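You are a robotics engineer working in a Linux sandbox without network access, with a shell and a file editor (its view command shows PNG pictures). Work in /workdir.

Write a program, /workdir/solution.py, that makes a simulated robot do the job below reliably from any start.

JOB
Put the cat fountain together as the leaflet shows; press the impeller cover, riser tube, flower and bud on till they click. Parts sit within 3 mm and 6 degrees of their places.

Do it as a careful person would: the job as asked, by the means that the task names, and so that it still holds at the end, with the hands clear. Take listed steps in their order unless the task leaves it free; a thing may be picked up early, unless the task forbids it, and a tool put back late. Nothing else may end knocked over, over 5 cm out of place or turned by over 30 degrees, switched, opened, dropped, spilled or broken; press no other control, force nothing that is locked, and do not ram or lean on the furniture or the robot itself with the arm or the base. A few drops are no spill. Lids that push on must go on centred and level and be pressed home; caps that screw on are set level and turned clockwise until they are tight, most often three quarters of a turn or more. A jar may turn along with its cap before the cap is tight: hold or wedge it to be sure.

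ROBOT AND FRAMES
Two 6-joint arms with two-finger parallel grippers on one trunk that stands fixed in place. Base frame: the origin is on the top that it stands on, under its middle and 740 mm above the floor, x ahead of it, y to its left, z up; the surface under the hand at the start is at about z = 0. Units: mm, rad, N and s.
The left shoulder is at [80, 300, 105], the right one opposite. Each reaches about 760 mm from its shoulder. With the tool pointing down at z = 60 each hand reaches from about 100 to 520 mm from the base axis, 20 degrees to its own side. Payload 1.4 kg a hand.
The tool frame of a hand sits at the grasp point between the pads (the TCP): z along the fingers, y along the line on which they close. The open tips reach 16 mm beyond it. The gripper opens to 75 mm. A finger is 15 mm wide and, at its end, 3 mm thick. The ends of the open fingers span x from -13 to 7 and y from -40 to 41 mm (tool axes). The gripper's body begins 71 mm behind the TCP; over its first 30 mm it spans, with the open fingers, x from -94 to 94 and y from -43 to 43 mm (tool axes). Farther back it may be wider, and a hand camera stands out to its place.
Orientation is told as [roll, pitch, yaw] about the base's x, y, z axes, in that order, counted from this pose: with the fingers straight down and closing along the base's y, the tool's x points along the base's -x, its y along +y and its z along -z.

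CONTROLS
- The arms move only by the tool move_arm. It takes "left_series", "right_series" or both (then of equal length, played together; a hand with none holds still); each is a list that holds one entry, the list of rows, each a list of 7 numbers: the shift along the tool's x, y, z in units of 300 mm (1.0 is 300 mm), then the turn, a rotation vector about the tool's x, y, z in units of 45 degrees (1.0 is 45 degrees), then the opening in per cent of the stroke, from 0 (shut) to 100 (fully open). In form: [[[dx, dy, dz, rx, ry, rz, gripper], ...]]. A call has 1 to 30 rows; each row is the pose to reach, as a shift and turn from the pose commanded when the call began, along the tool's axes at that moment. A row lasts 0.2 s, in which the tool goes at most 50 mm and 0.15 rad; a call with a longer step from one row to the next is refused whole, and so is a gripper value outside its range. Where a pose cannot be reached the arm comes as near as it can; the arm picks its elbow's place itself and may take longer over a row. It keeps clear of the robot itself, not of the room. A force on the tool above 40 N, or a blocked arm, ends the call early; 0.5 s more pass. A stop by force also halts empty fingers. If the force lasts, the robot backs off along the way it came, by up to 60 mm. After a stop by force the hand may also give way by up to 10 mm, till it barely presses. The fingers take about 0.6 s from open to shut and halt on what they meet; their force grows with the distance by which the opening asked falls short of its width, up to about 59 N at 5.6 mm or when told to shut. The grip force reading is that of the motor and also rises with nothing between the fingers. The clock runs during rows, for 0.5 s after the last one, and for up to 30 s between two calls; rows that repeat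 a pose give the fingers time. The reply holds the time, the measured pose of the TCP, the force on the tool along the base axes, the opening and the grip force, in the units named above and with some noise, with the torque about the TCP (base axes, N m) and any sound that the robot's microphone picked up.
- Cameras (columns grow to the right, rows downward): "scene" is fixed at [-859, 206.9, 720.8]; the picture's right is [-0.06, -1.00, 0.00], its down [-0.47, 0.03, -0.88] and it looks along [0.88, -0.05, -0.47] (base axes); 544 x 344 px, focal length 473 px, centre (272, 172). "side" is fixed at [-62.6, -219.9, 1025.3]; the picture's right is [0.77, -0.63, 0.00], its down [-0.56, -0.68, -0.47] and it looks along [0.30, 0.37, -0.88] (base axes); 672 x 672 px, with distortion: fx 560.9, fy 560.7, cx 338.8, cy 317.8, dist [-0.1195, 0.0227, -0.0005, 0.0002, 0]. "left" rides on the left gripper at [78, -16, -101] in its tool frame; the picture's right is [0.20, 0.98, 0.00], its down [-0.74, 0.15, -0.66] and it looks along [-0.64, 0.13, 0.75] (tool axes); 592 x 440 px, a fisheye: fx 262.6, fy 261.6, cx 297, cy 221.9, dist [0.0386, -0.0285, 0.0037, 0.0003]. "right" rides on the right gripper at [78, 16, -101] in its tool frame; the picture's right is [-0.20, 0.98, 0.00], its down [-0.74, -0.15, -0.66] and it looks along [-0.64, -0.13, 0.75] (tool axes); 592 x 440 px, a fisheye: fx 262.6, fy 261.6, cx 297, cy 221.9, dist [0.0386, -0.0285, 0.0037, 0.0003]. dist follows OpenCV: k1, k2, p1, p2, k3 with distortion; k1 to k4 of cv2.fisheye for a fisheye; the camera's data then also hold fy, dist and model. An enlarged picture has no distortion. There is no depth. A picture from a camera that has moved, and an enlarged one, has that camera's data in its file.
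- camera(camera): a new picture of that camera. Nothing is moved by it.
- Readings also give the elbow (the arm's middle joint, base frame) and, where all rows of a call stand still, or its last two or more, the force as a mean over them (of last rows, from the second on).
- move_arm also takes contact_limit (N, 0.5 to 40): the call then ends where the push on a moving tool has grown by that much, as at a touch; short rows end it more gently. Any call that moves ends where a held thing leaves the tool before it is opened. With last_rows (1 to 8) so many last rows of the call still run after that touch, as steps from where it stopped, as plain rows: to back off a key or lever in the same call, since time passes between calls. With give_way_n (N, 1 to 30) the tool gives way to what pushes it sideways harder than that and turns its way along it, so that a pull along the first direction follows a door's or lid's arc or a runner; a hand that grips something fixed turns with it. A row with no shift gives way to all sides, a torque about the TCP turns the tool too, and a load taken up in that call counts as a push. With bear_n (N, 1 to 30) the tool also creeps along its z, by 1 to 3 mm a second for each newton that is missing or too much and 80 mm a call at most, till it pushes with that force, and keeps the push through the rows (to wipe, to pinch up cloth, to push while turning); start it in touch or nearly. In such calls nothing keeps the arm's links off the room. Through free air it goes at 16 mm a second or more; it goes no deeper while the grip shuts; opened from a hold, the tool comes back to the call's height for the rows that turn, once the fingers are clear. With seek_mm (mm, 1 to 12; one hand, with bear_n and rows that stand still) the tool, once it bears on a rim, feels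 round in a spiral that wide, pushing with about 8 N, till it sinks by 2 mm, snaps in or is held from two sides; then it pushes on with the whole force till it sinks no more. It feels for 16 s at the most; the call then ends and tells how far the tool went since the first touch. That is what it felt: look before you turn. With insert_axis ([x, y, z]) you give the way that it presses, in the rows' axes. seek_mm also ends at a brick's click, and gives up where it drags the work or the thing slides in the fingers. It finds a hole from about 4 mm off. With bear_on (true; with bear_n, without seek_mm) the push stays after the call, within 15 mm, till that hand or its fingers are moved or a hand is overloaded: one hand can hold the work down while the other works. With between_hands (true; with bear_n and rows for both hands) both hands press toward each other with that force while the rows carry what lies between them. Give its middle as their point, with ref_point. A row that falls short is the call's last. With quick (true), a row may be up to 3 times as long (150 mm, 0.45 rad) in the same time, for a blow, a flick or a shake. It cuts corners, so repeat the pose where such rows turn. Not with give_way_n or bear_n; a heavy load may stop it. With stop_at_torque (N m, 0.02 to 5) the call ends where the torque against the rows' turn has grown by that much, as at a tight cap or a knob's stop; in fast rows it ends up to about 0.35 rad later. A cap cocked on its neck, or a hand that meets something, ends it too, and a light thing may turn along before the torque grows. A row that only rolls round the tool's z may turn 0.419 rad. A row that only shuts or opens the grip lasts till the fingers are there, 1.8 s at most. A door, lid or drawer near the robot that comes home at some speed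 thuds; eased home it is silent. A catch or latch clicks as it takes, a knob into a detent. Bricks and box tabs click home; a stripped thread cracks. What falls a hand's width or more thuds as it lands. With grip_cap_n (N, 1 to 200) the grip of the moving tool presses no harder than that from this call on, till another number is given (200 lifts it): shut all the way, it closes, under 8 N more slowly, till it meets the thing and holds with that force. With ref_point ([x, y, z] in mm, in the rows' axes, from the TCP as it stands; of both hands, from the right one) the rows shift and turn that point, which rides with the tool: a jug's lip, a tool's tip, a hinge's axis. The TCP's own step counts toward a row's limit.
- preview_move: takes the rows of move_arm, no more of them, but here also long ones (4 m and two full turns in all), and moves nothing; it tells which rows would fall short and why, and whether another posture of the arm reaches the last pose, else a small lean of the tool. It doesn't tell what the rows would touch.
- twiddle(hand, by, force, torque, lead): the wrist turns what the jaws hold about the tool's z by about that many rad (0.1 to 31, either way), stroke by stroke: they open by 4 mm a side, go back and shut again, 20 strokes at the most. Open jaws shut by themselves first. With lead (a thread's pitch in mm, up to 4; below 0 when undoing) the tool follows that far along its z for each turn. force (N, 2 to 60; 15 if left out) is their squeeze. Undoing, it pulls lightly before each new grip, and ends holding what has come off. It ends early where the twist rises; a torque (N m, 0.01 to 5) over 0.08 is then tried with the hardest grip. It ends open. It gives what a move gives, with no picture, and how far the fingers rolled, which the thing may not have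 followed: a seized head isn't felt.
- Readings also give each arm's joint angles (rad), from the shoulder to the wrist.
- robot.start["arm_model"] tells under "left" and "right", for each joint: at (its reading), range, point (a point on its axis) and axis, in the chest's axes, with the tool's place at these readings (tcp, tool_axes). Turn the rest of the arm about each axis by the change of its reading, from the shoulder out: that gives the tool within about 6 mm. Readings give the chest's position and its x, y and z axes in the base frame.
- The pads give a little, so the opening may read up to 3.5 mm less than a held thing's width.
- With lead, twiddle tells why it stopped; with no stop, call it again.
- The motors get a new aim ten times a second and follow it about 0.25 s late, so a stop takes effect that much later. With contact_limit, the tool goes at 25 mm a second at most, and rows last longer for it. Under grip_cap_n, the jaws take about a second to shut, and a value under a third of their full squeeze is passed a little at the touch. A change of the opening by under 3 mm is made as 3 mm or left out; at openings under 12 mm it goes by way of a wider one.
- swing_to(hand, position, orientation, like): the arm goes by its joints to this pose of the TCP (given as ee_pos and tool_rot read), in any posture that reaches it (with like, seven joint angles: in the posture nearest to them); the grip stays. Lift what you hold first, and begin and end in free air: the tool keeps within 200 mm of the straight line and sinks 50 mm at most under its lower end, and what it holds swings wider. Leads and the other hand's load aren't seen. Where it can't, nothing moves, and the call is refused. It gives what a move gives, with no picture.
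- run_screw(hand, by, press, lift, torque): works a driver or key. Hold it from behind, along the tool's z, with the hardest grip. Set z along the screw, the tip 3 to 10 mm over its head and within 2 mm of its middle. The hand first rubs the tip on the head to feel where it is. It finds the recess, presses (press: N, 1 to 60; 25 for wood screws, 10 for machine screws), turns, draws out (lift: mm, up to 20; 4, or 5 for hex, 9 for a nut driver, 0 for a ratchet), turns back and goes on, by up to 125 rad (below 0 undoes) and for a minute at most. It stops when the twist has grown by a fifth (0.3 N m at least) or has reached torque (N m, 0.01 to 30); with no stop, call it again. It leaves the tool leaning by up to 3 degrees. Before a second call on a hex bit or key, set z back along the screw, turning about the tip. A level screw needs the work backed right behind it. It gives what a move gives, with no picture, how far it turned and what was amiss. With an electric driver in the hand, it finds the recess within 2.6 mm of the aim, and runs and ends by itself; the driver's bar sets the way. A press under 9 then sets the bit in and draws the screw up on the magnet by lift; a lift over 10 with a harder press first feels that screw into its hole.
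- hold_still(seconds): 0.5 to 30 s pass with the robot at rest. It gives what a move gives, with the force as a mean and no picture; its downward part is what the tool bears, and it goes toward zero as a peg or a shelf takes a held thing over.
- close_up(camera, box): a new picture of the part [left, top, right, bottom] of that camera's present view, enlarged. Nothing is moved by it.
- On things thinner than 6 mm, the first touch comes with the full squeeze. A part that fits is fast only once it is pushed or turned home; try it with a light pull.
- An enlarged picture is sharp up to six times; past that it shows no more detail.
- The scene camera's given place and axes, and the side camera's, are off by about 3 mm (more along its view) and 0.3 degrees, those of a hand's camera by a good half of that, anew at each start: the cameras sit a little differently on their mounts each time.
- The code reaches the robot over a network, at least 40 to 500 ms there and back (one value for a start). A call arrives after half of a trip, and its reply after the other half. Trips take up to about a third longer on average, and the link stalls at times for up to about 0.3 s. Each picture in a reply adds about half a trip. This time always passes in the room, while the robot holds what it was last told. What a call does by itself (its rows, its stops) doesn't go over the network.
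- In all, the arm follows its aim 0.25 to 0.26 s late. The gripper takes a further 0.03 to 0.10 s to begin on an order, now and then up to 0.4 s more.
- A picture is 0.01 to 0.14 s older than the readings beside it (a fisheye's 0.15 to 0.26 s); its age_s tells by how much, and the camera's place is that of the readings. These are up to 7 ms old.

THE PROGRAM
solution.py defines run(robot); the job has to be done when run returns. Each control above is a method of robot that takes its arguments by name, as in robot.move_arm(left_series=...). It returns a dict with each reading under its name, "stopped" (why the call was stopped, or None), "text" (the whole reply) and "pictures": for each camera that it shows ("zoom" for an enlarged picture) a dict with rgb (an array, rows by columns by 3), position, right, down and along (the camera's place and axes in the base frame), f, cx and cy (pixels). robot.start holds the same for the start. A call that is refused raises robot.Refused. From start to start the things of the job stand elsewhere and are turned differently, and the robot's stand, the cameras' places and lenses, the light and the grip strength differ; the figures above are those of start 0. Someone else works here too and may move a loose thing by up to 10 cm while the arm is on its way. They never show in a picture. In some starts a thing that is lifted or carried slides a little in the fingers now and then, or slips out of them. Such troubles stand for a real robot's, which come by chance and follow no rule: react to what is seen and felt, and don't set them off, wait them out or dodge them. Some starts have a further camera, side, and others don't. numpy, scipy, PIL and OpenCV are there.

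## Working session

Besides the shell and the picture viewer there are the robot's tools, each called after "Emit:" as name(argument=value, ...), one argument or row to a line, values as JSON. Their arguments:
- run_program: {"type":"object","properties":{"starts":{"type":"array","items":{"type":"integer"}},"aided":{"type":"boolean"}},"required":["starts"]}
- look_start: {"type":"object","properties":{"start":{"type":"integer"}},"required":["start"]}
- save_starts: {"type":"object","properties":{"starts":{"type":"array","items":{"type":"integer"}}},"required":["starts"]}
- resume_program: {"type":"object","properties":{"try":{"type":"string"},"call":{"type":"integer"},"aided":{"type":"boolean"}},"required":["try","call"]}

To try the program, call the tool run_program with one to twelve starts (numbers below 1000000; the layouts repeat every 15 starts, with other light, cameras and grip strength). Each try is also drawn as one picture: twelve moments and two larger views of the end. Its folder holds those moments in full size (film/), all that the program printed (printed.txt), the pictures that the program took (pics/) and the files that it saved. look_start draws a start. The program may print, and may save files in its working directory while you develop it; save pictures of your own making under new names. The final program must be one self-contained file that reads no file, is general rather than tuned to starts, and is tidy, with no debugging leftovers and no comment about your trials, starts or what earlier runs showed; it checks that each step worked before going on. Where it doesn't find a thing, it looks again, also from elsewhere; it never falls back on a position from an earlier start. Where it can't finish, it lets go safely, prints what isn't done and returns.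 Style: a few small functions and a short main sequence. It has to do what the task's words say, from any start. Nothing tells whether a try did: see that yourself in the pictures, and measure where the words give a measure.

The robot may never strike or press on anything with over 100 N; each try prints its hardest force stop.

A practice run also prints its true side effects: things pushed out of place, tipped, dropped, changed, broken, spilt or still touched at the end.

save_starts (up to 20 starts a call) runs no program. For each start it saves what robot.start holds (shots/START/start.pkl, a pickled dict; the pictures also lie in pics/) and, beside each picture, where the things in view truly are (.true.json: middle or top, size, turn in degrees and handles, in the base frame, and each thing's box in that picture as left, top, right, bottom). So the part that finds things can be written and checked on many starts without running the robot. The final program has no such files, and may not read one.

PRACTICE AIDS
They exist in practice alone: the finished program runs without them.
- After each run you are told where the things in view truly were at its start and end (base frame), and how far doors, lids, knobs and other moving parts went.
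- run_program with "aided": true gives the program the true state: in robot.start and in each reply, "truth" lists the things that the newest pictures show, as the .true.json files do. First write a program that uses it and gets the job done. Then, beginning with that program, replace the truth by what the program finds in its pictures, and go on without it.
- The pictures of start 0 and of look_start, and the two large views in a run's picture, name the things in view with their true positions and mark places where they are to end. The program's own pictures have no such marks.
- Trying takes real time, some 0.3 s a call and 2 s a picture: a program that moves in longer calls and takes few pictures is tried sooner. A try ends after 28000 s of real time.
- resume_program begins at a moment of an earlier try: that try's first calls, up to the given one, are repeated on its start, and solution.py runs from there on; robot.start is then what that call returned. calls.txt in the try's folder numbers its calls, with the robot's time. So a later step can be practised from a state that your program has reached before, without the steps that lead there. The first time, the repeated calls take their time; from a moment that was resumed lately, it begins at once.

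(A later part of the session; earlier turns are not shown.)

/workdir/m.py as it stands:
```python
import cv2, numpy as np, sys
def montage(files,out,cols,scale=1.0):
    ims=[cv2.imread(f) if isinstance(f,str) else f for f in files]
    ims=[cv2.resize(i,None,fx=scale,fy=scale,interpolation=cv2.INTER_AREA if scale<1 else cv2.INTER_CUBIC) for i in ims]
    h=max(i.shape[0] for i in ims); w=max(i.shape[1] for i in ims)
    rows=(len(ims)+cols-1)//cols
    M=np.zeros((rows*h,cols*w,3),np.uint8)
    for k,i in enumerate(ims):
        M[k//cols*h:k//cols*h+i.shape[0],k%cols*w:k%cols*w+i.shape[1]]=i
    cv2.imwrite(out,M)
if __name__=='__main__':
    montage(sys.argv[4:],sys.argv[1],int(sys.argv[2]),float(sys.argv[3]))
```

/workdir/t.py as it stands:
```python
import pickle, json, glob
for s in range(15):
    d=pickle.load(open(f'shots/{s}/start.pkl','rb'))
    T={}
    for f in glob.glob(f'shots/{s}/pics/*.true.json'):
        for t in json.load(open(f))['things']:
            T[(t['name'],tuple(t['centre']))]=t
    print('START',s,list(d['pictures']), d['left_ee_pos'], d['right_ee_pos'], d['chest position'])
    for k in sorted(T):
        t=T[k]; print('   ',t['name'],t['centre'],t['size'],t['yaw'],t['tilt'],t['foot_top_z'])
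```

View /workdir/v/a.png

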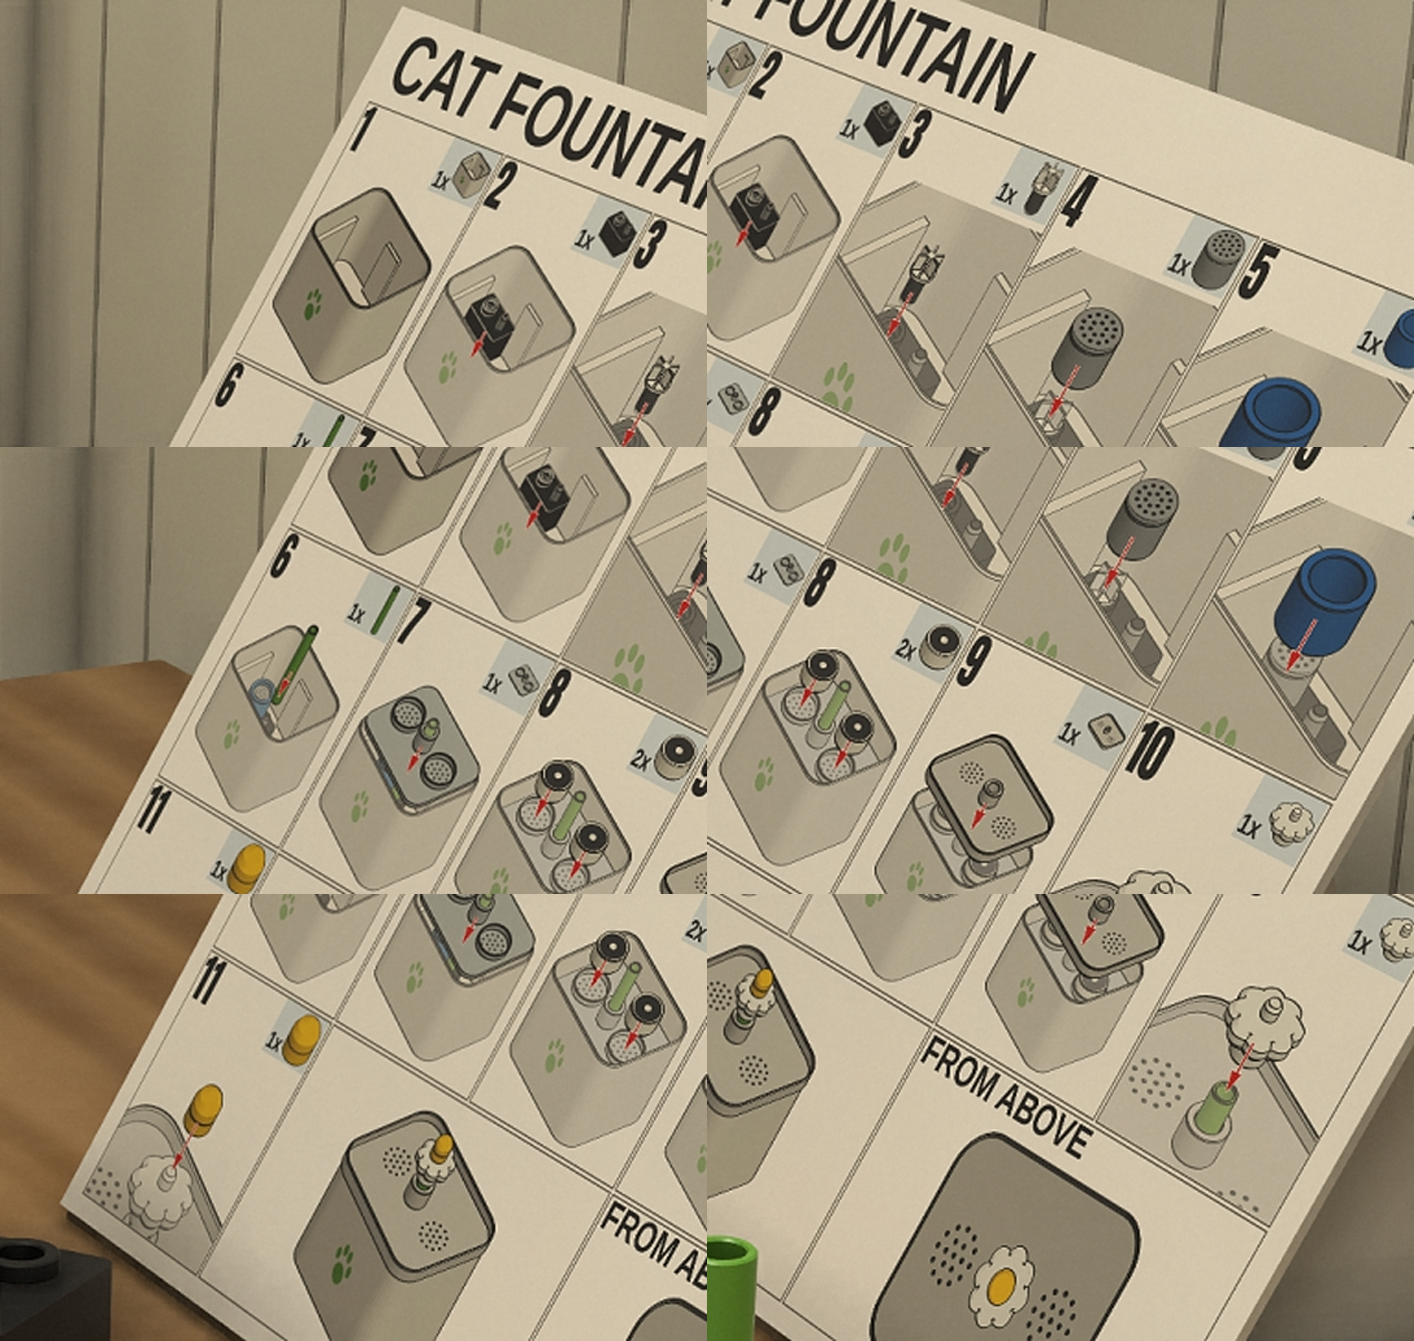

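View /workdir/v/b.png

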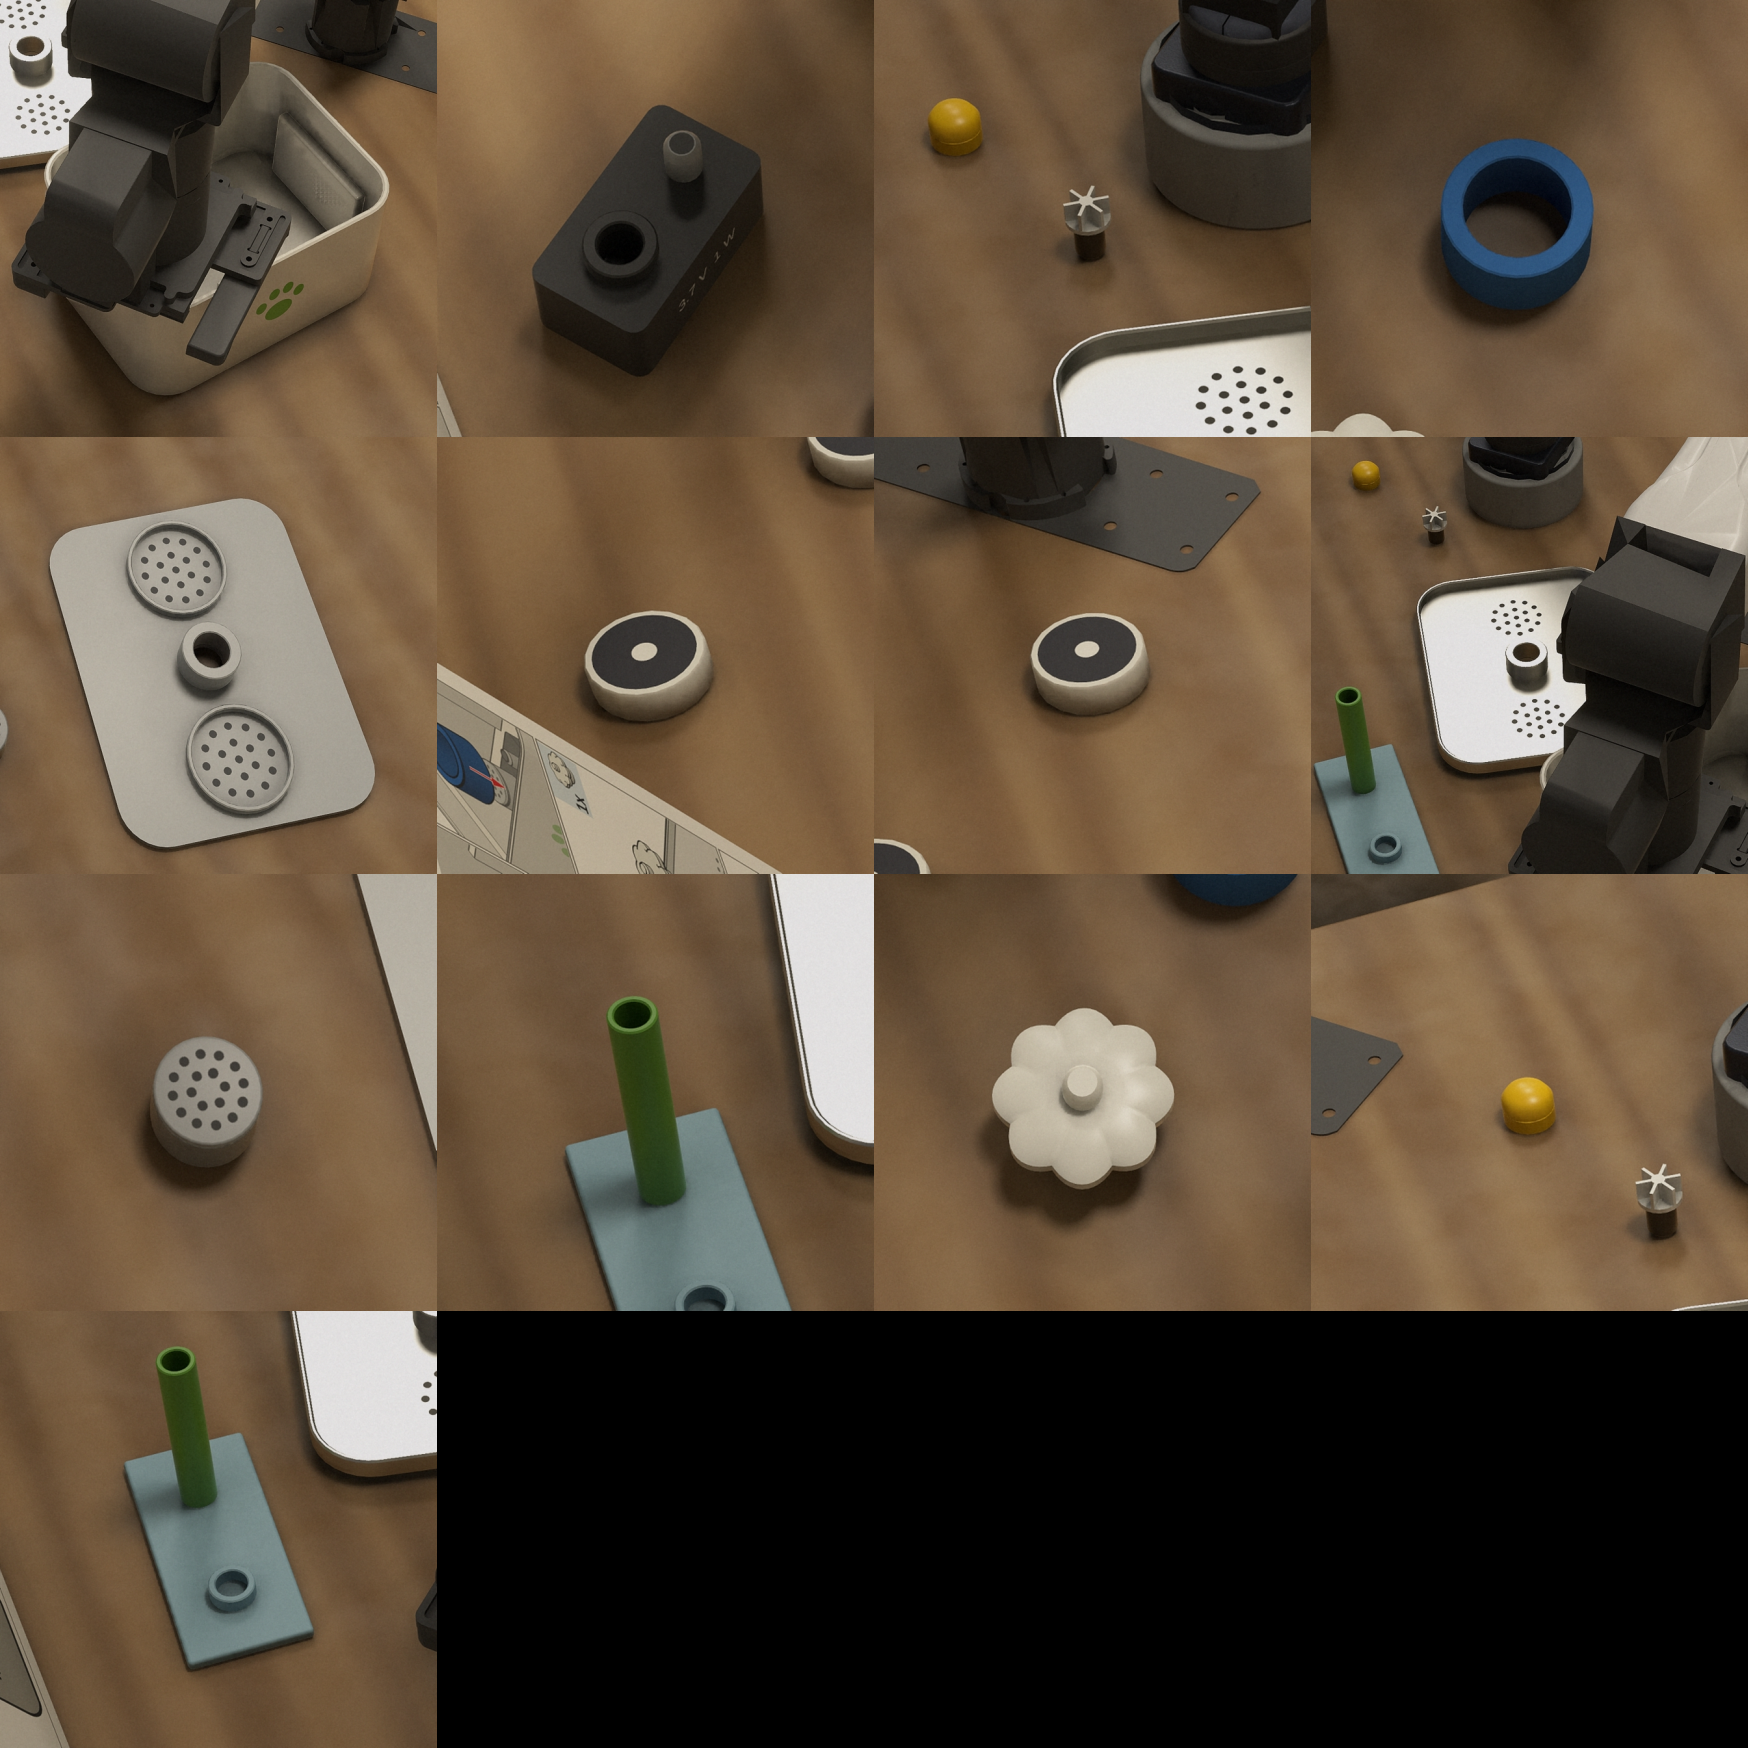

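```bash
cd /workdir
cat > t2.py <<'E'
import pickle, json, glob, numpy as np, cv2
def proj(p,X):
    d=np.array(X,float)-p['position']; c=np.array([d@p['right'],d@p['down'],d@p['along']])
    th=np.arctan2(np.hypot(*c[:2]),c[2]);k=p['dist']
    td=th*(1+k[0]*th**2+k[1]*th**4+k[2]*th**6+k[3]*th**8)
    return c[:2]/np.hypot(*c[:2])*td*[p['f'],p['fy']]+[p['cx'],p['cy']]
for s in range(8):
    d=pickle.load(open(f'shots/{s}/start.pkl','rb'))
    for c in ('left','right'):
        p=d['pictures'][c]
        print(s,c,p['f'],p['cx'],p['cy'],p['rgb'].shape,p['dist'])
        for t in json.load(open(f'shots/{s}/pics/000_{c}.true.json'))['things']:
            if t['size'][0]<60:
                b=t['box'];u=proj(p,t['centre']);print('    ',t['name'],np.round(u),np.round(np.array([b[0]+b[2],b[1]+b[3]])/2-u,1))
E
python3 t2.py | head -70
cat > solution.py <<'E'
import numpy as np, cv2, pickle, time
def show(r):
    print({k:(v if k!='pictures' else list(v)) for k,v in r.items() if k not in('truth',)})
def run(robot):
    t=time.time()
    r=robot.move_arm(left_series=[[[0,0,-0.1*k/3,0,0,0,100] for k in range(1,7)]]); show(r); print(time.time()-t); t=time.time()
    r=robot.hold_still(seconds=0.5); print(r['text']); print(time.time()-t); t=time.time()
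    r=robot.camera(camera='left'); show(r); print(time.time()-t); t=time.time()
    r=robot.close_up(camera='left',box=[200,120,400,320]); print({k:v for k,v in r['pictures']['zoom'].items() if k!='rgb'},r['pictures']['zoom']['rgb'].shape); print(time.time()-t); t=time.time()
    r=robot.close_up(camera='left',box=[50,20,200,130]); print({k:v for k,v in r['pictures']['zoom'].items() if k!='rgb'},r['pictures']['zoom']['rgb'].shape); print(time.time()-t); t=time.time()
    r=robot.preview_move(left_series=[[[-0.5,0,0,0,0,0,100]]]); print(r['text']); print(time.time()-t); t=time.time()
    r=robot.swing_to(hand='left',position=[300,300,250],orientation=[0,-0.5,0.5]); print(r['text']); print(time.time()-t); t=time.time()
E
```

```text
0 left 262.6 297.0 221.9 (440, 592, 3) [ 0.0386 -0.0285  0.0037  0.0003]Traceback (most recent call last):
  File "/workdir/t2.py", line 14, in <module>
    b=t['box'];u=proj(p,t['centre']);print('    ',t['name'],np.round(u),np.round(np.array([b[0]+b[2],b[1]+b[3]])/2-u,1))
      ~^^^^^^^
KeyError: 'box'
```

Emit:
run_program(
  starts=[0],
)

```text
start 0: the program ran to its end; ended at 7 s after 7 calls; force stops 0; side effects: none; picture: runs/004_start0/film.png
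truly, at the start (base frame, mm): fountain basin middle [325.0, 162.0, 48.0], turned 81.0 degrees; fountain pump middle [599.0, 182.0, 22.0], turned -67.0 degrees; pump impeller middle [403.0, 12.0, 14.0], turned 173.0 degrees; sponge sleeve middle [678.0, 407.0, 12.0], turned -2.0 degrees; filter deck middle [503.0, 331.0, 11.0], turned -130.0 degrees; carbon filter middle [205.0, -207.0, 8.0], turned 1.0 degrees; carbon filter middle [-3.0, -149.0, 8.0], turned 156.0 degrees; drinking dish middle [141.0, -64.0, 13.0], turned -135.0 degrees; impeller cover middle [496.0, 84.0, 11.0], turned -98.0 degrees; riser tube middle [273.0, -149.0, 53.0], turned -123.0 degrees; flower spout middle [763.0, 460.0, 15.0], turned -174.0 degrees; flower bud middle [217.0, -287.0, 9.0], turned -126.0 degrees; drying stand middle [290.0, -122.0, 12.0], turned -123.0 degrees; leaflet middle [652.0, -2.0, 133.0], turned -143.0 degrees
truly, at the end (base frame, mm): fountain basin middle [325.0, 162.0, 48.0], turned 81.0 degrees; fountain pump middle [599.0, 182.0, 22.0], turned -67.0 degrees; pump impeller middle [403.0, 12.0, 14.0], turned 173.0 degrees; sponge sleeve middle [678.0, 407.0, 12.0], turned -2.0 degrees; filter deck middle [503.0, 331.0, 11.0], turned -130.0 degrees; carbon filter middle [205.0, -207.0, 8.0], turned 1.0 degrees; carbon filter middle [-3.0, -149.0, 8.0], turned 156.0 degrees; drinking dish middle [141.0, -64.0, 13.0], turned -135.0 degrees; impeller cover middle [496.0, 84.0, 11.0], turned -98.0 degrees; riser tube middle [273.0, -149.0, 53.0], turned -123.0 degrees; flower spout middle [763.0, 460.0, 15.0], turned -174.0 degrees; flower bud middle [217.0, -287.0, 9.0], turned -126.0 degrees; drying stand middle [290.0, -122.0, 12.0], turned -123.0 degrees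; leaflet middle [652.0, -2.0, 133.0], turned -143.0 degrees
hest position': [-0.0, -0.2, 105.0], 'chest axes': [[1.0, 0.0, 0.0], [0.0, 1.0, 0.0], [0.0, 0.0, 1.0]], 'pictures': []}
1.1003227233886719
time_s: 2.9
left_ee_pos: [394.4, 293.5, 153.3]
left_tool_rot: [-0.014, -0.002, 0.004]
left_ft_force: [-8.9, 0.6, -5.1]
left_mean force: [-8.59, 0.23, -5.37]
left_torque: [0.01, -0.06, 0.0]
left_opening: 74.9
left_grasp_force: 0.3
left_joint angles: [0.01, 0.431, 0.0, 1.183, 1.524, 1.557, 0.014]
left_elbow: [190.2, 299.0, 345.0]
right_ee_pos: [397.9, -292.9, 124.6]
right_tool_rot: [0.014, 0.01, -0.003]
right_ft_force: [0.3, -0.2, 0.4]
right_mean force: [0.01, -0.07, -0.19]
right_torque: [0.01, 0.0, -0.01]
right_opening: 74.9
right_grasp_force: 0.1
right_joint angles: [0.012, 0.443, 0.0, 1.285, 1.424, 1.557, 0.016]
right_elbow: [193.1, -298.0, 344.0]
chest position: [-0.0, -0.2, 105.0]
chest axes: [[1.0, 0.0, 0.0], [0.0, 1.0, 0.0], [0.0, 0.0, 1.0]]
0.9626500606536865
{'stopped': None, 'text': 'taken', 'taken': '', 'pictures': ['left']}
1.0008361339569092
{'position': array([316.7, 278.1, 254.6]), 'right': array([-0.2041,  0.9788, -0.0134]), 'down': array([0.7367, 0.1626, 0.6565]), 'along': array([ 0.6447,  0.1241, -0.7543]), 'f': 702.9, 'cx': 286.1, 'cy': 302.0, 'age_s': 0.208} (592, 592, 3)
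1.1293184757232666
{'position': array([316.7, 278.1, 254.6]), 'right': array([-0.2041,  0.9788, -0.0134]), 'down': array([0.7367, 0.1626, 0.6565]), 'along': array([ 0.6447,  0.1241, -0.7543]), 'f': 335.8, 'cx': 720.0, 'cy': 720.0, 'age_s': 0.209} (592, 592, 3)
1.1226484775543213
left hand would fall short: row 1 (row 1: joint 4 at its end (1 is at the shoulder); short by 146.0 mm and 0.0 rad; no clear posture reaches the last pose from here; it does with the tool turned by [0.367, -0.367, 0.0] rad about the base axes)
0.46428632736206055
time_s: 6.6
left_ee_pos: [293.4, 298.7, 254.9]
left_tool_rot: [-0.002, -0.478, 0.452]
left_ft_force: [-0.8, 0.9, 3.5]
left_torque: [-0.05, 0.11, -0.09]
left_opening: 74.9
left_grasp_force: 0.0
left_joint angles: [0.087, -0.253, 0.0, 1.524, 1.452, 1.808, 0.489]
left_elbow: [14.2, 304.1, 361.0]
right_ee_pos: [397.8, -292.9, 124.6]
right_tool_rot: [0.014, 0.01, -0.003]
right_ft_force: [0.2, -0.7, -0.1]
right_torque: [-0.01, 0.0, -0.02]
right_opening: 74.9
right_grasp_force: 0.1
right_joint angles: [0.012, 0.443, 0.0, 1.285, 1.424, 1.557, 0.016]
right_elbow: [193.1, -298.0, 344.0]
chest position: [-0.0, -0.2, 105.0]
chest axes: [[1.0, 0.0001, 0.0], [-0.0001, 1.0, 0.0], [0.0, 0.0, 1.0]]
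1.4207377433776855
```

```bash
cd /workdir; cat > kin.py <<'E'
import numpy as np
from scipy.spatial.transform import Rotation as Rot
J=[0,1,3,4,5,6]
def rot(v): return Rot.from_rotvec(v).as_matrix()
def logr(R): return Rot.from_matrix(R).as_rotvec()
DOWN=np.diag([-1.,1,-1])
def pose(R,p):
    T=np.eye(4);T[:3,:3]=R;T[:3,3]=p;return T
def read_pose(r,h): return pose(Rot.from_euler('xyz',r[h+'_tool_rot']).as_matrix()@DOWN,r[h+'_ee_pos'])
def tool(az,tilt,roll=0):
    return rot([0,0,az])@rot([0,-tilt,0])@rot([0,0,roll])@DOWN
class Kin:
    def __init__(s,start,h):
        m=start['arm_model'][h]
        s.q0=np.array(m['at'])[J]; s.lim=np.array(m['range'])[J]
        s.P=np.array(m['point'])[J]+[0,0,105]; s.A=np.array(m['axis'])[J]; s.A/=np.linalg.norm(s.A,axis=1)[:,None]
        s.T0=pose(Rot.from_matrix(np.array(m['tool_axes']).T).as_matrix(),np.array(m['tcp'])+[0,0,105])
    def chain(s,q):
        T=np.eye(4);P=[];A=[]
        for p,a,d in zip(s.P,s.A,q-s.q0):
            P.append(T[:3,:3]@p+T[:3,3]);A.append(T[:3,:3]@a)
            R=rot(a*d);T=T@pose(R,p-R@p)
        return T@s.T0,np.array(P),np.array(A)
    def fk(s,q): return s.chain(q)[0]
    def jac(s,q):
        T,P,A=s.chain(q);return T,np.vstack([np.cross(A,T[:3,3]-P).T,A.T])
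    def ik(s,G,q=None,it=60):
        q=(s.q0 if q is None else q).copy();W=np.array([1,1,1,200,200,200.])
        for i in range(it):
            T,Jm=s.jac(q);e=np.r_[G[:3,3]-T[:3,3],logr(G[:3,:3]@T[:3,:3].T)]*W
            if np.linalg.norm(e)<0.01:break
            Jm=Jm*W[:,None];d=np.linalg.solve(Jm.T@Jm+np.eye(6)*25,Jm.T@e)
            q=np.clip(q+d*min(1,0.4/abs(d).max()),s.lim[:,0],s.lim[:,1])
        return q,np.linalg.norm(e)
E
cat > t3.py <<'E'
import pickle
from kin import *
np.set_printoptions(precision=3,suppress=True,linewidth=160)
d=pickle.load(open('shots/0/start.pkl','rb'));k=Kin(d,'left')
T=k.fk(np.array([0.087,-0.253,1.524,1.452,1.808,0.489]));print(T, read_pose({'l_tool_rot':[-0.002,-0.478,0.452],'l_ee_pos':[293.4,298.7,254.9]},'l'))
print('min tilt')
rs=list(range(100,720,40));print('    ',' '.join('%3d'%r for r in rs))
for z in (15,40,70,100,130,150,170,200,250,300):
    row=[]
    for r in rs:
        ok=None
        for t in range(-40,91,2):
            q,e=k.ik(pose(tool(0,np.radians(t)),[60+r,300,z]),it=25)
            if e<0.5: ok=t;break
        row.append('  -' if ok is None else '%3d'%ok)
    print('%4d'%z,' '.join(row))
E
time python3 t3.py
```

```text
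[[ -0.798  -0.437   0.414 293.293]
 [ -0.389   0.899   0.2   298.707]
 [ -0.46   -0.001  -0.888 254.823]
 [  0.      0.      0.      1.   ]] [[ -0.799  -0.436   0.415 293.4  ]
 [ -0.388   0.9     0.199 298.7  ]
 [ -0.46   -0.002  -0.888 254.9  ]
 [  0.      0.      0.      1.   ]]
min tilt
     100 140 180 220 260 300 340 380 420 460 500 540 580 620 660 700
  15 -40 -40 -40 -40 -36 -28 -22 -16  -8   0   8  18  26  36  46  56
  40 -40 -40 -40 -38 -32 -24 -18 -12  -6   2  10  20  28  38  46  56
  70 -40 -40 -36 -30 -26 -20 -14  -8  -2   4  14  22  30  40  48  58
 100 -32 -30 -26 -22 -18 -14  -8  -4   2   8  16  26  34  42  52  62
 130 -12 -16 -16 -14 -10  -8  -4   2   6  12  20  28  36  46  54  64
 150   0  -6  -8  -8  -6  -4   0   4  10  16  22  32  40  48  56  66
 170  10   2  -2  -2   0   2   4   8  12  18  26  34  42  50  58  68
 200  22  14   8   6   6   8  10  14  18  24  30  38  46  54  62  72
 250  38  28  22  20  18  18  20  22  26  32  38  46  52  60  68  78
 300  48  40  34  32  30  30  30  32  36  42  48  54  60  68  76  86
real	0m41.173s
user	0m40.897s
sys	0m0.161s
```

```bash
cd /workdir; cat > t4.py <<'E'
import pickle
from kin import *
np.set_printoptions(precision=2,suppress=True,linewidth=160)
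for s in (0,7,3):
  for h in ('left','right'):
    d=pickle.load(open(f'shots/{s}/start.pkl','rb'));k=Kin(d,h)
    T,P,A=k.chain(np.array([0,0,np.pi/2,np.pi/2,np.pi/2,0]));print(h,P.ravel(),A.ravel(),T[:3].ravel())
    p=d['pictures'][h];Tr=read_pose(d,h)
    print('   cam',Tr[:3,:3].T@(p['position']-Tr[:3,3]),(np.array([p['right'],p['down'],p['along']])@Tr[:3,:3]).ravel(),p['f'],p['fy'],p['cx'],p['cy'],p['dist'],p['rgb'].shape)
E
python3 t4.py
cat > solution.py <<'E'
import numpy as np, cv2, pickle, time, os, sys
sys.path.insert(0,'/workdir')
print(os.getcwd(),os.listdir('.'))
from kin import *
np.set_printoptions(precision=2,suppress=True,linewidth=160)
def proj(p,X):
    d=np.array(X,float)-p['position']; c=np.array([d@p['right'],d@p['down'],d@p['along']])
    x=c[:2]/c[2]
    if p.get('model')=='radial':
        r2=x@x;k=p['dist']; x=x*(1+k[0]*r2+k[1]*r2*r2)
    return x*p['f']+[p['cx'],p['cy']]
def swing(robot,h,T):
    return robot.swing_to(hand=h,position=T[:3,3].tolist(),orientation=Rot.from_matrix(T[:3,:3]@DOWN).as_euler('xyz').tolist())
def run(robot):
    s=robot.start
    p=s['pictures']['scene']
    for roll,g in [(0,100),(0,0),(1.3,0),(1.3,100),(-1.57,100)]:
        T=pose(tool(-0.3,0.3,roll),[330,-350,190])
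        r=swing(robot,'right',T)
        r=robot.move_arm(right_series=[[[0,0,0,0,0,0,g]]*3])
        print(r['text'],list(r['pictures']))
        u,v=proj(p,np.array(r['right_ee_pos'])+[0,0,60])
        robot.close_up(camera='scene',box=[int(u-90),int(v-70),int(u+90),int(v+70)])
        robot.camera(camera='right')
E
```

```text
left [ 60.   300.    64.1   80.   300.   105.    80.02 299.99 369.05 325.   300.   429.04 364.51 299.98 355.05 325.   299.98 319.73] [ 0.  0. -1. -0.  1.  0. -0.  1.  0. -0.  1.  0.  1.  0.  0. -0.  0.  1.] [ -1.    -0.     0.   281.03  -0.     1.    -0.   300.    -0.    -0.    -1.   188.77]
   cam [  77.28  -16.63 -101.09] [ 0.2   0.98 -0.   -0.74  0.15 -0.66 -0.64  0.13  0.75] 262.6 261.6 297.0 221.9 [ 0.04 -0.03  0.    0.  ] (440, 592, 3)
right [  60.   -300.     64.1    80.   -299.93  105.     79.97 -299.93  369.    325.02 -299.93  428.99  364.54 -299.97  355.02  325.03 -299.97  319.78] [ 0.  0.  1.  0.  1.  0.  0.  1. -0.  0.  1. -0. -1.  0.  0. -0.  0. -1.] [  -1.     -0.     -0.    280.98   -0.      1.      0.   -300.01    0.      0.     -1.    188.77]
   cam [  78.56   16.58 -100.73] [-0.21  0.98 -0.   -0.74 -0.16 -0.66 -0.64 -0.13  0.75] 262.6 261.6 297.0 221.9 [ 0.04 -0.03  0.    0.  ] (440, 592, 3)
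left [ 60.   300.    64.1   80.   299.99 105.    80.   300.01 368.99 324.98 299.94 428.95 364.47 300.01 354.99 325.01 299.99 319.64] [ 0.  0. -1.  0.  1.  0.  0.  1.  0.  0.  1. -0.  1. -0. -0.  0.  0.  1.] [ -1.     0.    -0.   280.98   0.     1.    -0.   300.     0.    -0.    -1.   188.68]
   cam [  77.71  -16.37 -101.29] [ 0.2   0.98  0.   -0.74  0.15 -0.66 -0.64  0.13  0.75] 262.6 261.6 297.0 221.9 [ 0.04 -0.03  0.    0.  ] (440, 592, 3)
right [  60.   -300.     64.1    80.   -299.95  105.     79.98 -299.94  368.99  325.06 -299.98  428.99  364.48 -299.98  354.99  325.03 -299.97  319.78] [ 0.  0.  1.  0.  1.  0.  0.  1. -0.  0.  1. -0. -1.  0.  0. -0.  0. -1.] [  -1.      0.     -0.    280.94    0.      1.      0.   -299.92    0.      0.     -1.    188.75]
   cam [  78.76   16.41 -100.26] [-0.2   0.98  0.   -0.74 -0.15 -0.66 -0.64 -0.13  0.75] 262.6 261.6 297.0 221.9 [ 0.04 -0.03  0.    0.  ] (440, 592, 3)
left [ 60.   300.    64.1   80.   300.02 105.    79.99 300.   368.98 325.04 299.93 429.05 364.48 299.95 355.07 324.99 299.96 319.74] [ 0.  0. -1. -0.  1.  0. -0.  1. -0. -0.  1.  0.  1.  0. -0. -0.  0.  1.] [ -1.     0.    -0.   281.03   0.     1.    -0.   299.99   0.    -0.    -1.   188.78]
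   cam [  77.67  -16.51 -101.04] [ 0.2   0.98 -0.   -0.74  0.15 -0.66 -0.64  0.13  0.75] 262.6 261.6 297.0 221.9 [ 0.04 -0.03  0.    0.  ] (440, 592, 3)
right [  60.   -300.     64.1    80.   -300.02  105.     79.96 -299.94  369.    325.03 -299.96  429.01  364.44 -299.98  354.99  324.97 -299.96  319.7 ] [ 0.  0.  1.  0.  1.  0.  0.  1.  0.  0.  1. -0. -1.  0.  0. -0.  0. -1.] [  -1.      0.     -0.    280.99    0.      1.      0.   -300.02    0.      0.     -1.    188.74]
   cam [  78.48   16.6  -100.57] [-0.2   0.98  0.   -0.74 -0.15 -0.66 -0.64 -0.13  0.75] 262.6 261.6 297.0 221.9 [ 0.04 -0.03  0.    0.  ] (440, 592, 3)
```

Emit:
run_program(
  starts=[7],
)

```text
start 7: the program ran to its end; ended at 16 s after 20 calls; force stops 0; side effects: none; picture: runs/005_start7/film.png
truly, at the start (base frame, mm): fountain basin middle [328.0, -218.0, 48.0], turned 26.0 degrees; fountain pump middle [510.0, -12.0, 22.0], turned -155.0 degrees; pump impeller middle [500.0, -221.0, 14.0], turned 151.0 degrees; sponge sleeve middle [319.0, 238.0, 12.0], turned 58.0 degrees; filter deck middle [189.0, 30.0, 11.0], turned 153.0 degrees; carbon filter middle [585.0, -669.0, 8.0], turned -15.0 degrees; carbon filter middle [525.0, -334.0, 8.0], turned 152.0 degrees; drinking dish middle [212.0, -467.0, 13.0], turned 77.0 degrees; impeller cover middle [372.0, 43.0, 11.0], turned -140.0 degrees; riser tube middle [456.0, -486.0, 53.0], turned -52.0 degrees; flower spout middle [588.0, 147.0, 15.0], turned 129.0 degrees; flower bud middle [422.0, -641.0, 9.0], turned -5.0 degrees; drying stand middle [437.0, -460.0, 12.0], turned -52.0 degrees
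truly, at the end (base frame, mm): fountain basin middle [328.0, -218.0, 48.0], turned 26.0 degrees; fountain pump middle [510.0, -12.0, 22.0], turned -155.0 degrees; pump impeller middle [500.0, -221.0, 14.0], turned 151.0 degrees; sponge sleeve middle [319.0, 238.0, 12.0], turned 58.0 degrees; filter deck middle [189.0, 30.0, 11.0], turned 153.0 degrees; carbon filter middle [585.0, -669.0, 8.0], turned -15.0 degrees; carbon filter middle [525.0, -334.0, 8.0], turned 152.0 degrees; drinking dish middle [212.0, -467.0, 13.0], turned 77.0 degrees; impeller cover middle [372.0, 43.0, 11.0], turned -140.0 degrees; riser tube middle [456.0, -486.0, 53.0], turned -52.0 degrees; flower spout middle [588.0, 147.0, 15.0], turned 129.0 degrees; flower bud middle [422.0, -641.0, 9.0], turned -5.0 degrees; drying stand middle [437.0, -460.0, 12.0], turned -52.0 degrees; leaflet middle [680.0, -136.0, 133.0], turned -89.0 degrees
.0, 1.0, 0.0], [0.0, 0.0, 1.0]] []
time_s: 8.8
left_ee_pos: [398.4, 294.1, 116.7]
left_tool_rot: [-0.011, 0.002, 0.005]
left_ft_force: [-0.2, -1.1, -0.4]
left_mean force: [-0.17, -0.3, 0.1]
left_torque: [-0.04, -0.02, 0.03]
left_opening: 75.1
left_grasp_force: 0.1
left_joint angles: [0.01, 0.433, 0.0, 1.33, 1.381, 1.56, 0.016]
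left_elbow: [191.1, 299.0, 345.0]
right_ee_pos: [330.3, -349.9, 188.8]
right_tool_rot: [-0.276, -0.087, 0.995]
right_ft_force: [5.1, -1.5, 5.0]
right_mean force: [5.08, -1.83, 4.43]
right_torque: [0.1, 0.07, -0.05]
right_opening: 0.0
right_grasp_force: 35.4
right_joint angles: [0.0, -0.141, 0.0, 1.726, 1.279, 1.648, -0.993]
right_elbow: [43.1, -300.1, 366.0]
right joints allow a turn about the tool's z of: [3.316, -1.047]
chest position: [0.1, -0.1, 105.1]
chest axes: [[1.0, 0.0, 0.0], [0.0, 1.0, 0.0], [0.0, 0.0, 1.0]] []
time_s: 11.9
left_ee_pos: [398.4, 294.1, 116.7]
left_tool_rot: [-0.011, 0.002, 0.005]
left_ft_force: [-0.4, -0.7, -0.3]
left_mean force: [0.02, 0.13, -0.15]
left_torque: [0.0, -0.03, -0.02]
left_opening: 75.1
left_grasp_force: 0.2
left_joint angles: [0.01, 0.433, 0.0, 1.33, 1.381, 1.56, 0.016]
left_elbow: [191.1, 299.0, 345.0]
right_ee_pos: [330.6, -349.9, 188.9]
right_tool_rot: [-0.276, -0.084, 1.002]
right_ft_force: [4.8, -1.5, 2.8]
right_mean force: [4.51, -1.16, 4.14]
right_torque: [0.1, 0.06, -0.05]
right_opening: 74.8
right_grasp_force: 0.0
right_joint angles: [0.002, -0.141, 0.0, 1.726, 1.279, 1.649, -1.0]
right_elbow: [43.1, -300.1, 366.0]
right joints allow a turn about the tool's z of: [3.316, -1.047]
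chest position: [0.1, -0.1, 105.1]
chest axes: [[1.0, 0.0, 0.0], [0.0, 1.0, 0.0], [0.0, 0.0, 1.0]] []
time_s: 15.4
left_ee_pos: [398.4, 294.1, 116.7]
left_tool_rot: [-0.011, 0.002, 0.005]
left_ft_force: [0.1, 0.2, 0.2]
left_mean force: [0.15, 0.18, 0.08]
left_torque: [-0.01, 0.01, -0.03]
left_opening: 75.1
left_grasp_force: 0.1
left_joint angles: [0.01, 0.433, 0.0, 1.33, 1.381, 1.56, 0.016]
left_elbow: [191.1, 299.0, 345.0]
right_ee_pos: [329.9, -349.7, 189.4]
right_tool_rot: [0.292, -0.016, -1.854]
right_ft_force: [3.7, -0.7, 2.9]
right_mean force: [2.93, 0.76, 2.79]
right_torque: [-0.07, 0.12, 0.03]
right_opening: 74.8
right_grasp_force: 0.1
right_joint angles: [-0.346, -0.234, 0.0, 1.81, 1.272, 1.567, 1.508]
right_elbow: [21.0, -285.9, 361.9]
right joints allow a turn about the tool's z of: [0.524, -3.84]
chest position: [0.1, -0.1, 105.1]
chest axes: [[1.0, 0.0, 0.0], [0.0, 1.0, 0.0], [0.0, 0.0, 1.0]] []
```

```bash
cd /workdir; head -c 300 runs/005_start7/printed.txt; grep -E "right_(ee|tool|joint a)" runs/005_start7/printed.txt; P=runs/005_start7/pics; ls $P | head -30; python3 m.py v/a.png 4 0.8 $P/00[1-9]_*.png $P/01?_*.png
```

```text
/workdir/runs/005_start7 ['.link', 'solution.py', 'printed.txt', 'pics']
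time_s: 2.7
left_ee_pos: [398.4, 294.2, 116.7]
left_tool_rot: [-0.01, 0.002, 0.007]
left_ft_force: [0.3, 0.0, 1.0]
left_mean force: [0.15, 0.11, 0.08]
left_torque: [-0.02, 0.02, 0.05]
left_opening: 75.1
left_grasp_force: 0.0
leright_ee_pos: [328.6, -349.4, 182.3]
right_tool_rot: [0.002, -0.271, -0.292]
right_joint angles: [-0.182, -0.054, 0.0, 1.637, 1.29, 1.599, 0.105]
right_ee_pos: [328.6, -349.7, 182.3]
right_tool_rot: [0.004, -0.271, -0.293]
right_joint angles: [-0.183, -0.054, 0.0, 1.637, 1.29, 1.597, 0.105]
right_ee_pos: [330.3, -349.9, 188.8]
right_tool_rot: [-0.276, -0.087, 0.995]
right_joint angles: [0.0, -0.141, 0.0, 1.726, 1.279, 1.648, -0.993]
right_ee_pos: [330.6, -349.9, 188.9]
right_tool_rot: [-0.276, -0.084, 1.002]
right_joint angles: [0.002, -0.141, 0.0, 1.726, 1.279, 1.649, -1.0]
right_ee_pos: [329.9, -349.7, 189.4]
right_tool_rot: [0.292, -0.016, -1.854]
right_joint angles: [-0.346, -0.234, 0.0, 1.81, 1.272, 1.567, 1.508]
000_left.json
000_left.png
000_right.json
000_right.png
000_scene.json
000_scene.png
000_side.json
000_side.png
003_zoom.json
003_zoom.png
004_right.json
004_right.png
008_zoom.json
008_zoom.png
009_right.json
009_right.png
012_zoom.json
012_zoom.png
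013_right.json
013_right.png
017_zoom.json
017_zoom.png
018_right.json
018_right.png
021_zoom.json
021_zoom.png
022_right.json
022_right.png
```

View /workdir/v/a.png

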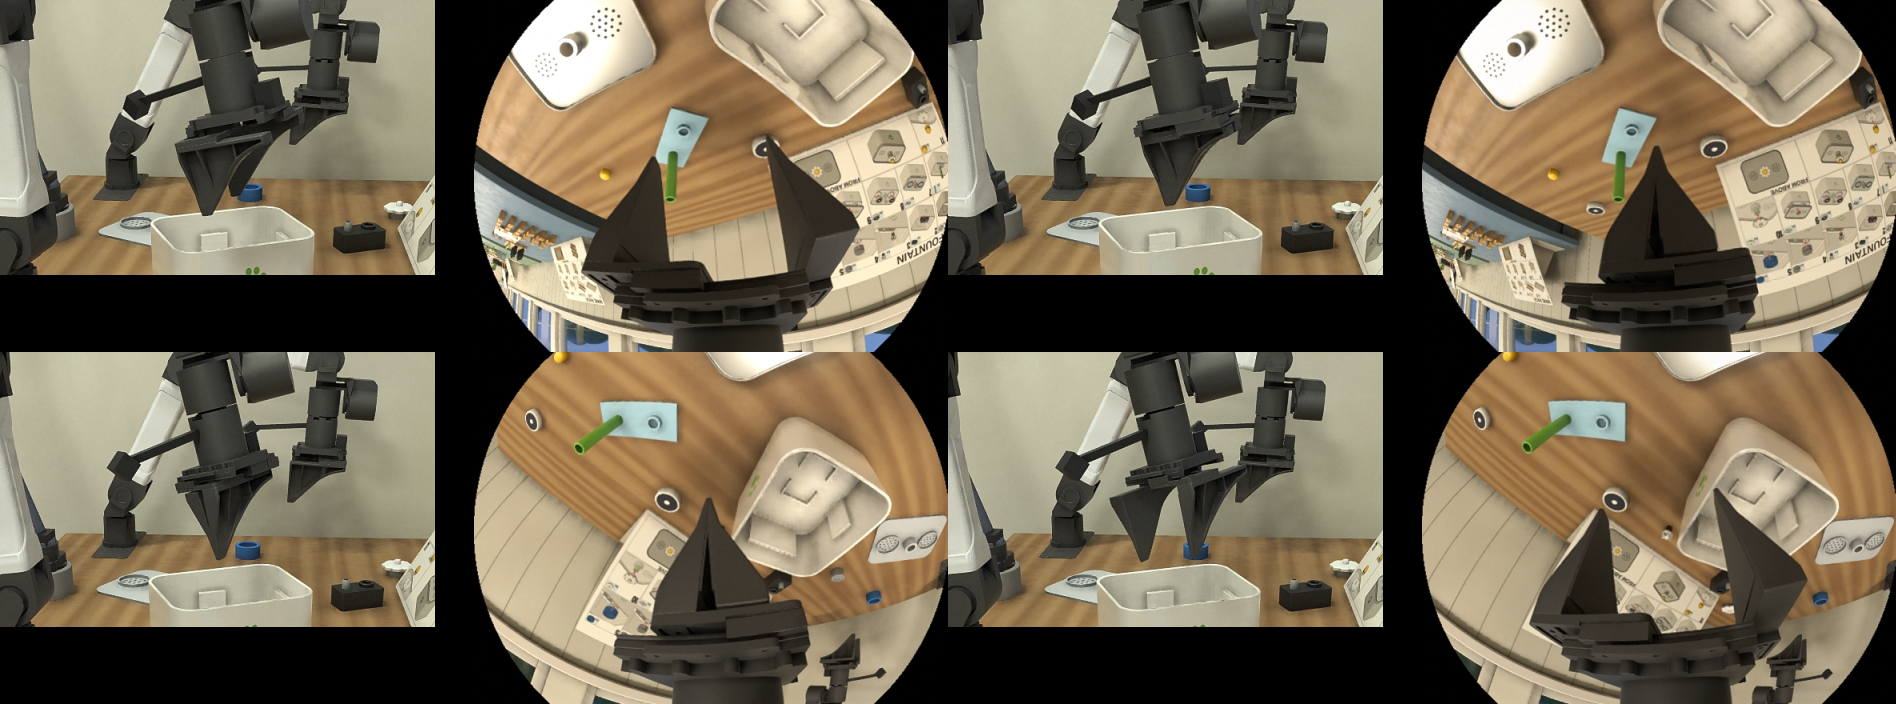

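```bash
cd /workdir; cat > kin.py <<'E'
import numpy as np, cv2, pickle
from scipy.spatial.transform import Rotation as Rot
np.set_printoptions(precision=2,suppress=True,linewidth=170)
J=[0,1,3,4,5,6]
def rot(v): return cv2.Rodrigues(np.array(v,float))[0]
def logr(R): return Rot.from_matrix(R).as_rotvec()
DOWN=np.diag([-1.,1,-1])
def pose(R,p):
    T=np.eye(4);T[:3,:3]=R;T[:3,3]=p;return T
inv=np.linalg.inv
def read_pose(r,h): return pose(Rot.from_euler('xyz',r[h+'_tool_rot']).as_matrix()@DOWN,r[h+'_ee_pos'])
def tool(az,tilt,roll=0):
    return rot([0,0,az])@rot([0,-tilt,0])@rot([0,0,roll])@DOWN
SIDE={'left':1,'right':-1}
LIM=np.array([[-2.58,2.58],[-1.536,2.06],[0.035-np.pi/2,3.054-np.pi/2],[-1.536-np.pi/2,1.536-np.pi/2],[-1.536,1.536],[-2.06,2.06]])
AX=np.array([[0,0,1],[0,1,0],[0,1,0],[0,1,0],[1,0,0],[0,0,1.]])
LINK=np.array([[20,0,105],[0,0,264],[245,0,60],[0,0,-74],[0,0,0],[-44,0,-166.25]])
def canon(r,h):
    q=np.array(r[h+'_joint angles'])[J]-[0,0,np.pi/2,np.pi/2,np.pi/2,0];s=SIDE[h]
    return q*[-s,1,1,1,s,s]
def chain(q,h):
    R=np.eye(3);p=np.array([60,300.*SIDE[h],0]);P=[];A=[]
    for a,l,t in zip(AX,LINK,q):
        P.append(p);A.append(R@a);R=R@rot(a*t);p=p+R@l
    return pose(R@DOWN,p),np.array(P),np.array(A)
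def fk(q,h): return chain(q,h)[0]
def jac(q,h):
    T,P,A=chain(q,h);return np.vstack([np.cross(A,T[:3,3]-P).T,A.T])
def ik(T,h,margin=None):
    R=T[:3,:3]@DOWN;w=T[:3,3]-R@LINK[5]-[60,300*SIDE[h],105]
    a1=np.arctan2(w[1],w[0]);M=rot([0,0,-a1])@R
    p=np.arctan2(M[0,2],M[2,2]);a5=-np.arcsin(M[1,2]);a6=np.arctan2(M[1,0],M[1,1])
    x=np.hypot(w[0],w[1])-20+74*np.sin(p);z=w[2]+74*np.cos(p);d=np.hypot(x,z);f=np.hypot(245,60)
    if d>264+f-0.5:return None
    a2=np.arctan2(x,z)-np.arccos((264**2+d*d-f*f)/(2*264*d))
    a3=np.arctan2(60,245)-np.arctan2(z-264*np.cos(a2),x-264*np.sin(a2))-a2
    q=np.array([a1,a2,a3,p-a2-a3,a5,a6])
    if margin is not None and (np.any(q<LIM[:,0]+margin) or np.any(q>LIM[:,1]-margin)):return None
    return q
def swing(robot,h,T):
    return robot.swing_to(hand=h,position=T[:3,3].tolist(),orientation=Rot.from_matrix(T[:3,:3]@DOWN).as_euler('xyz').tolist())
def row(A,B,g):
    D=inv(A)@B;return [*(D[:3,3]/300),*(logr(D[:3,:3])/(np.pi/4)),g]
def cam_pose(p): 
    return pose(Rot.from_matrix(np.array([p['right'],p['down'],p['along']]).T).as_matrix(),p['position'])
def to_pix(p,c):
    c=np.atleast_2d(c);rho=np.hypot(c[:,0],c[:,1])+1e-12;k=p.get('dist')
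    if p.get('model')=='fisheye':
        th=np.arctan2(rho,c[:,2]);s=th*(1+k[0]*th**2+k[1]*th**4+k[2]*th**6+k[3]*th**8)/rho;x=c[:,:2]*s[:,None]
    else:
        x=c[:,:2]/c[:,2:]
        if k is not None:
            r2=(x*x).sum(1,keepdims=True);x=x*(1+k[0]*r2+k[1]*r2*r2)
    return x*[p['f'],p.get('fy',p['f'])]+[p['cx'],p['cy']]
def proj(p,X,C=None):
    C=cam_pose(p) if C is None else C
    return to_pix(p,(np.atleast_2d(X)-C[:3,3])@C[:3,:3])
def rays(p,uv):
    x=(np.atleast_2d(uv)-[p['cx'],p['cy']])/[p['f'],p.get('fy',p['f'])]
    if p.get('model')=='fisheye':
        k=p['dist'];td=np.hypot(*x.T)+1e-12;th=td.copy()
        for i in range(8): th=td/(1+k[0]*th**2+k[1]*th**4+k[2]*th**6+k[3]*th**8)
        return np.c_[x*(np.sin(th)/td)[:,None],np.cos(th)]
    v=np.c_[x,np.ones(len(x))];return v/np.linalg.norm(v,axis=1)[:,None]
E
cat > solution.py <<'E'
import sys
sys.path.insert(0,'/workdir')
from kin import *
def run(robot):
    rng=np.random.default_rng(1);log=[]
    for h in ('left','right'):
        n=0
        while n<45:
            az=rng.uniform(-1.1,1.0) if h=='left' else rng.uniform(-0.2,1.1)
            r_=rng.uniform(200,430);z=rng.uniform(150,330)
            T=pose(tool(az+rng.uniform(-.5,.5),rng.uniform(0,0.9),rng.uniform(-1.5,1.5)),[60+r_*np.cos(az),300*SIDE[h]+r_*np.sin(az),z])
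            q=ik(T,h,0.05)
            if q is None: continue
            try: r=swing(robot,h,T)
            except robot.Refused as e: print(e);continue
            r=robot.hold_still(seconds=0.5)
            p=robot.camera(camera=h)['pictures'][h]
            log.append(dict(h=h,cmd=T,r={k:v for k,v in r.items() if k!='text'},p=p));n+=1
        az=0.9*SIDE[h]
        swing(robot,h,pose(tool(az,0.6),[60+200*np.cos(az),300*SIDE[h]+200*np.sin(az),250]))
    pickle.dump((robot.start,log),open('log.pkl','wb'))
    h='left';T=pose(tool(0.3,0.25),[360,400,150]);r=swing(robot,h,T);log=[(T,r)]
    for ax in range(3):
        for d in [1]*8+[-1]*14+[2]*3:
            N=T.copy();N[ax,3]+=d
            r=robot.move_arm(left_series=[[row(T,N,100)]*2]);T=N;log.append((T,r))
    pickle.dump(log,open('steps.pkl','wb'))
E
```

```text
(no output)
```

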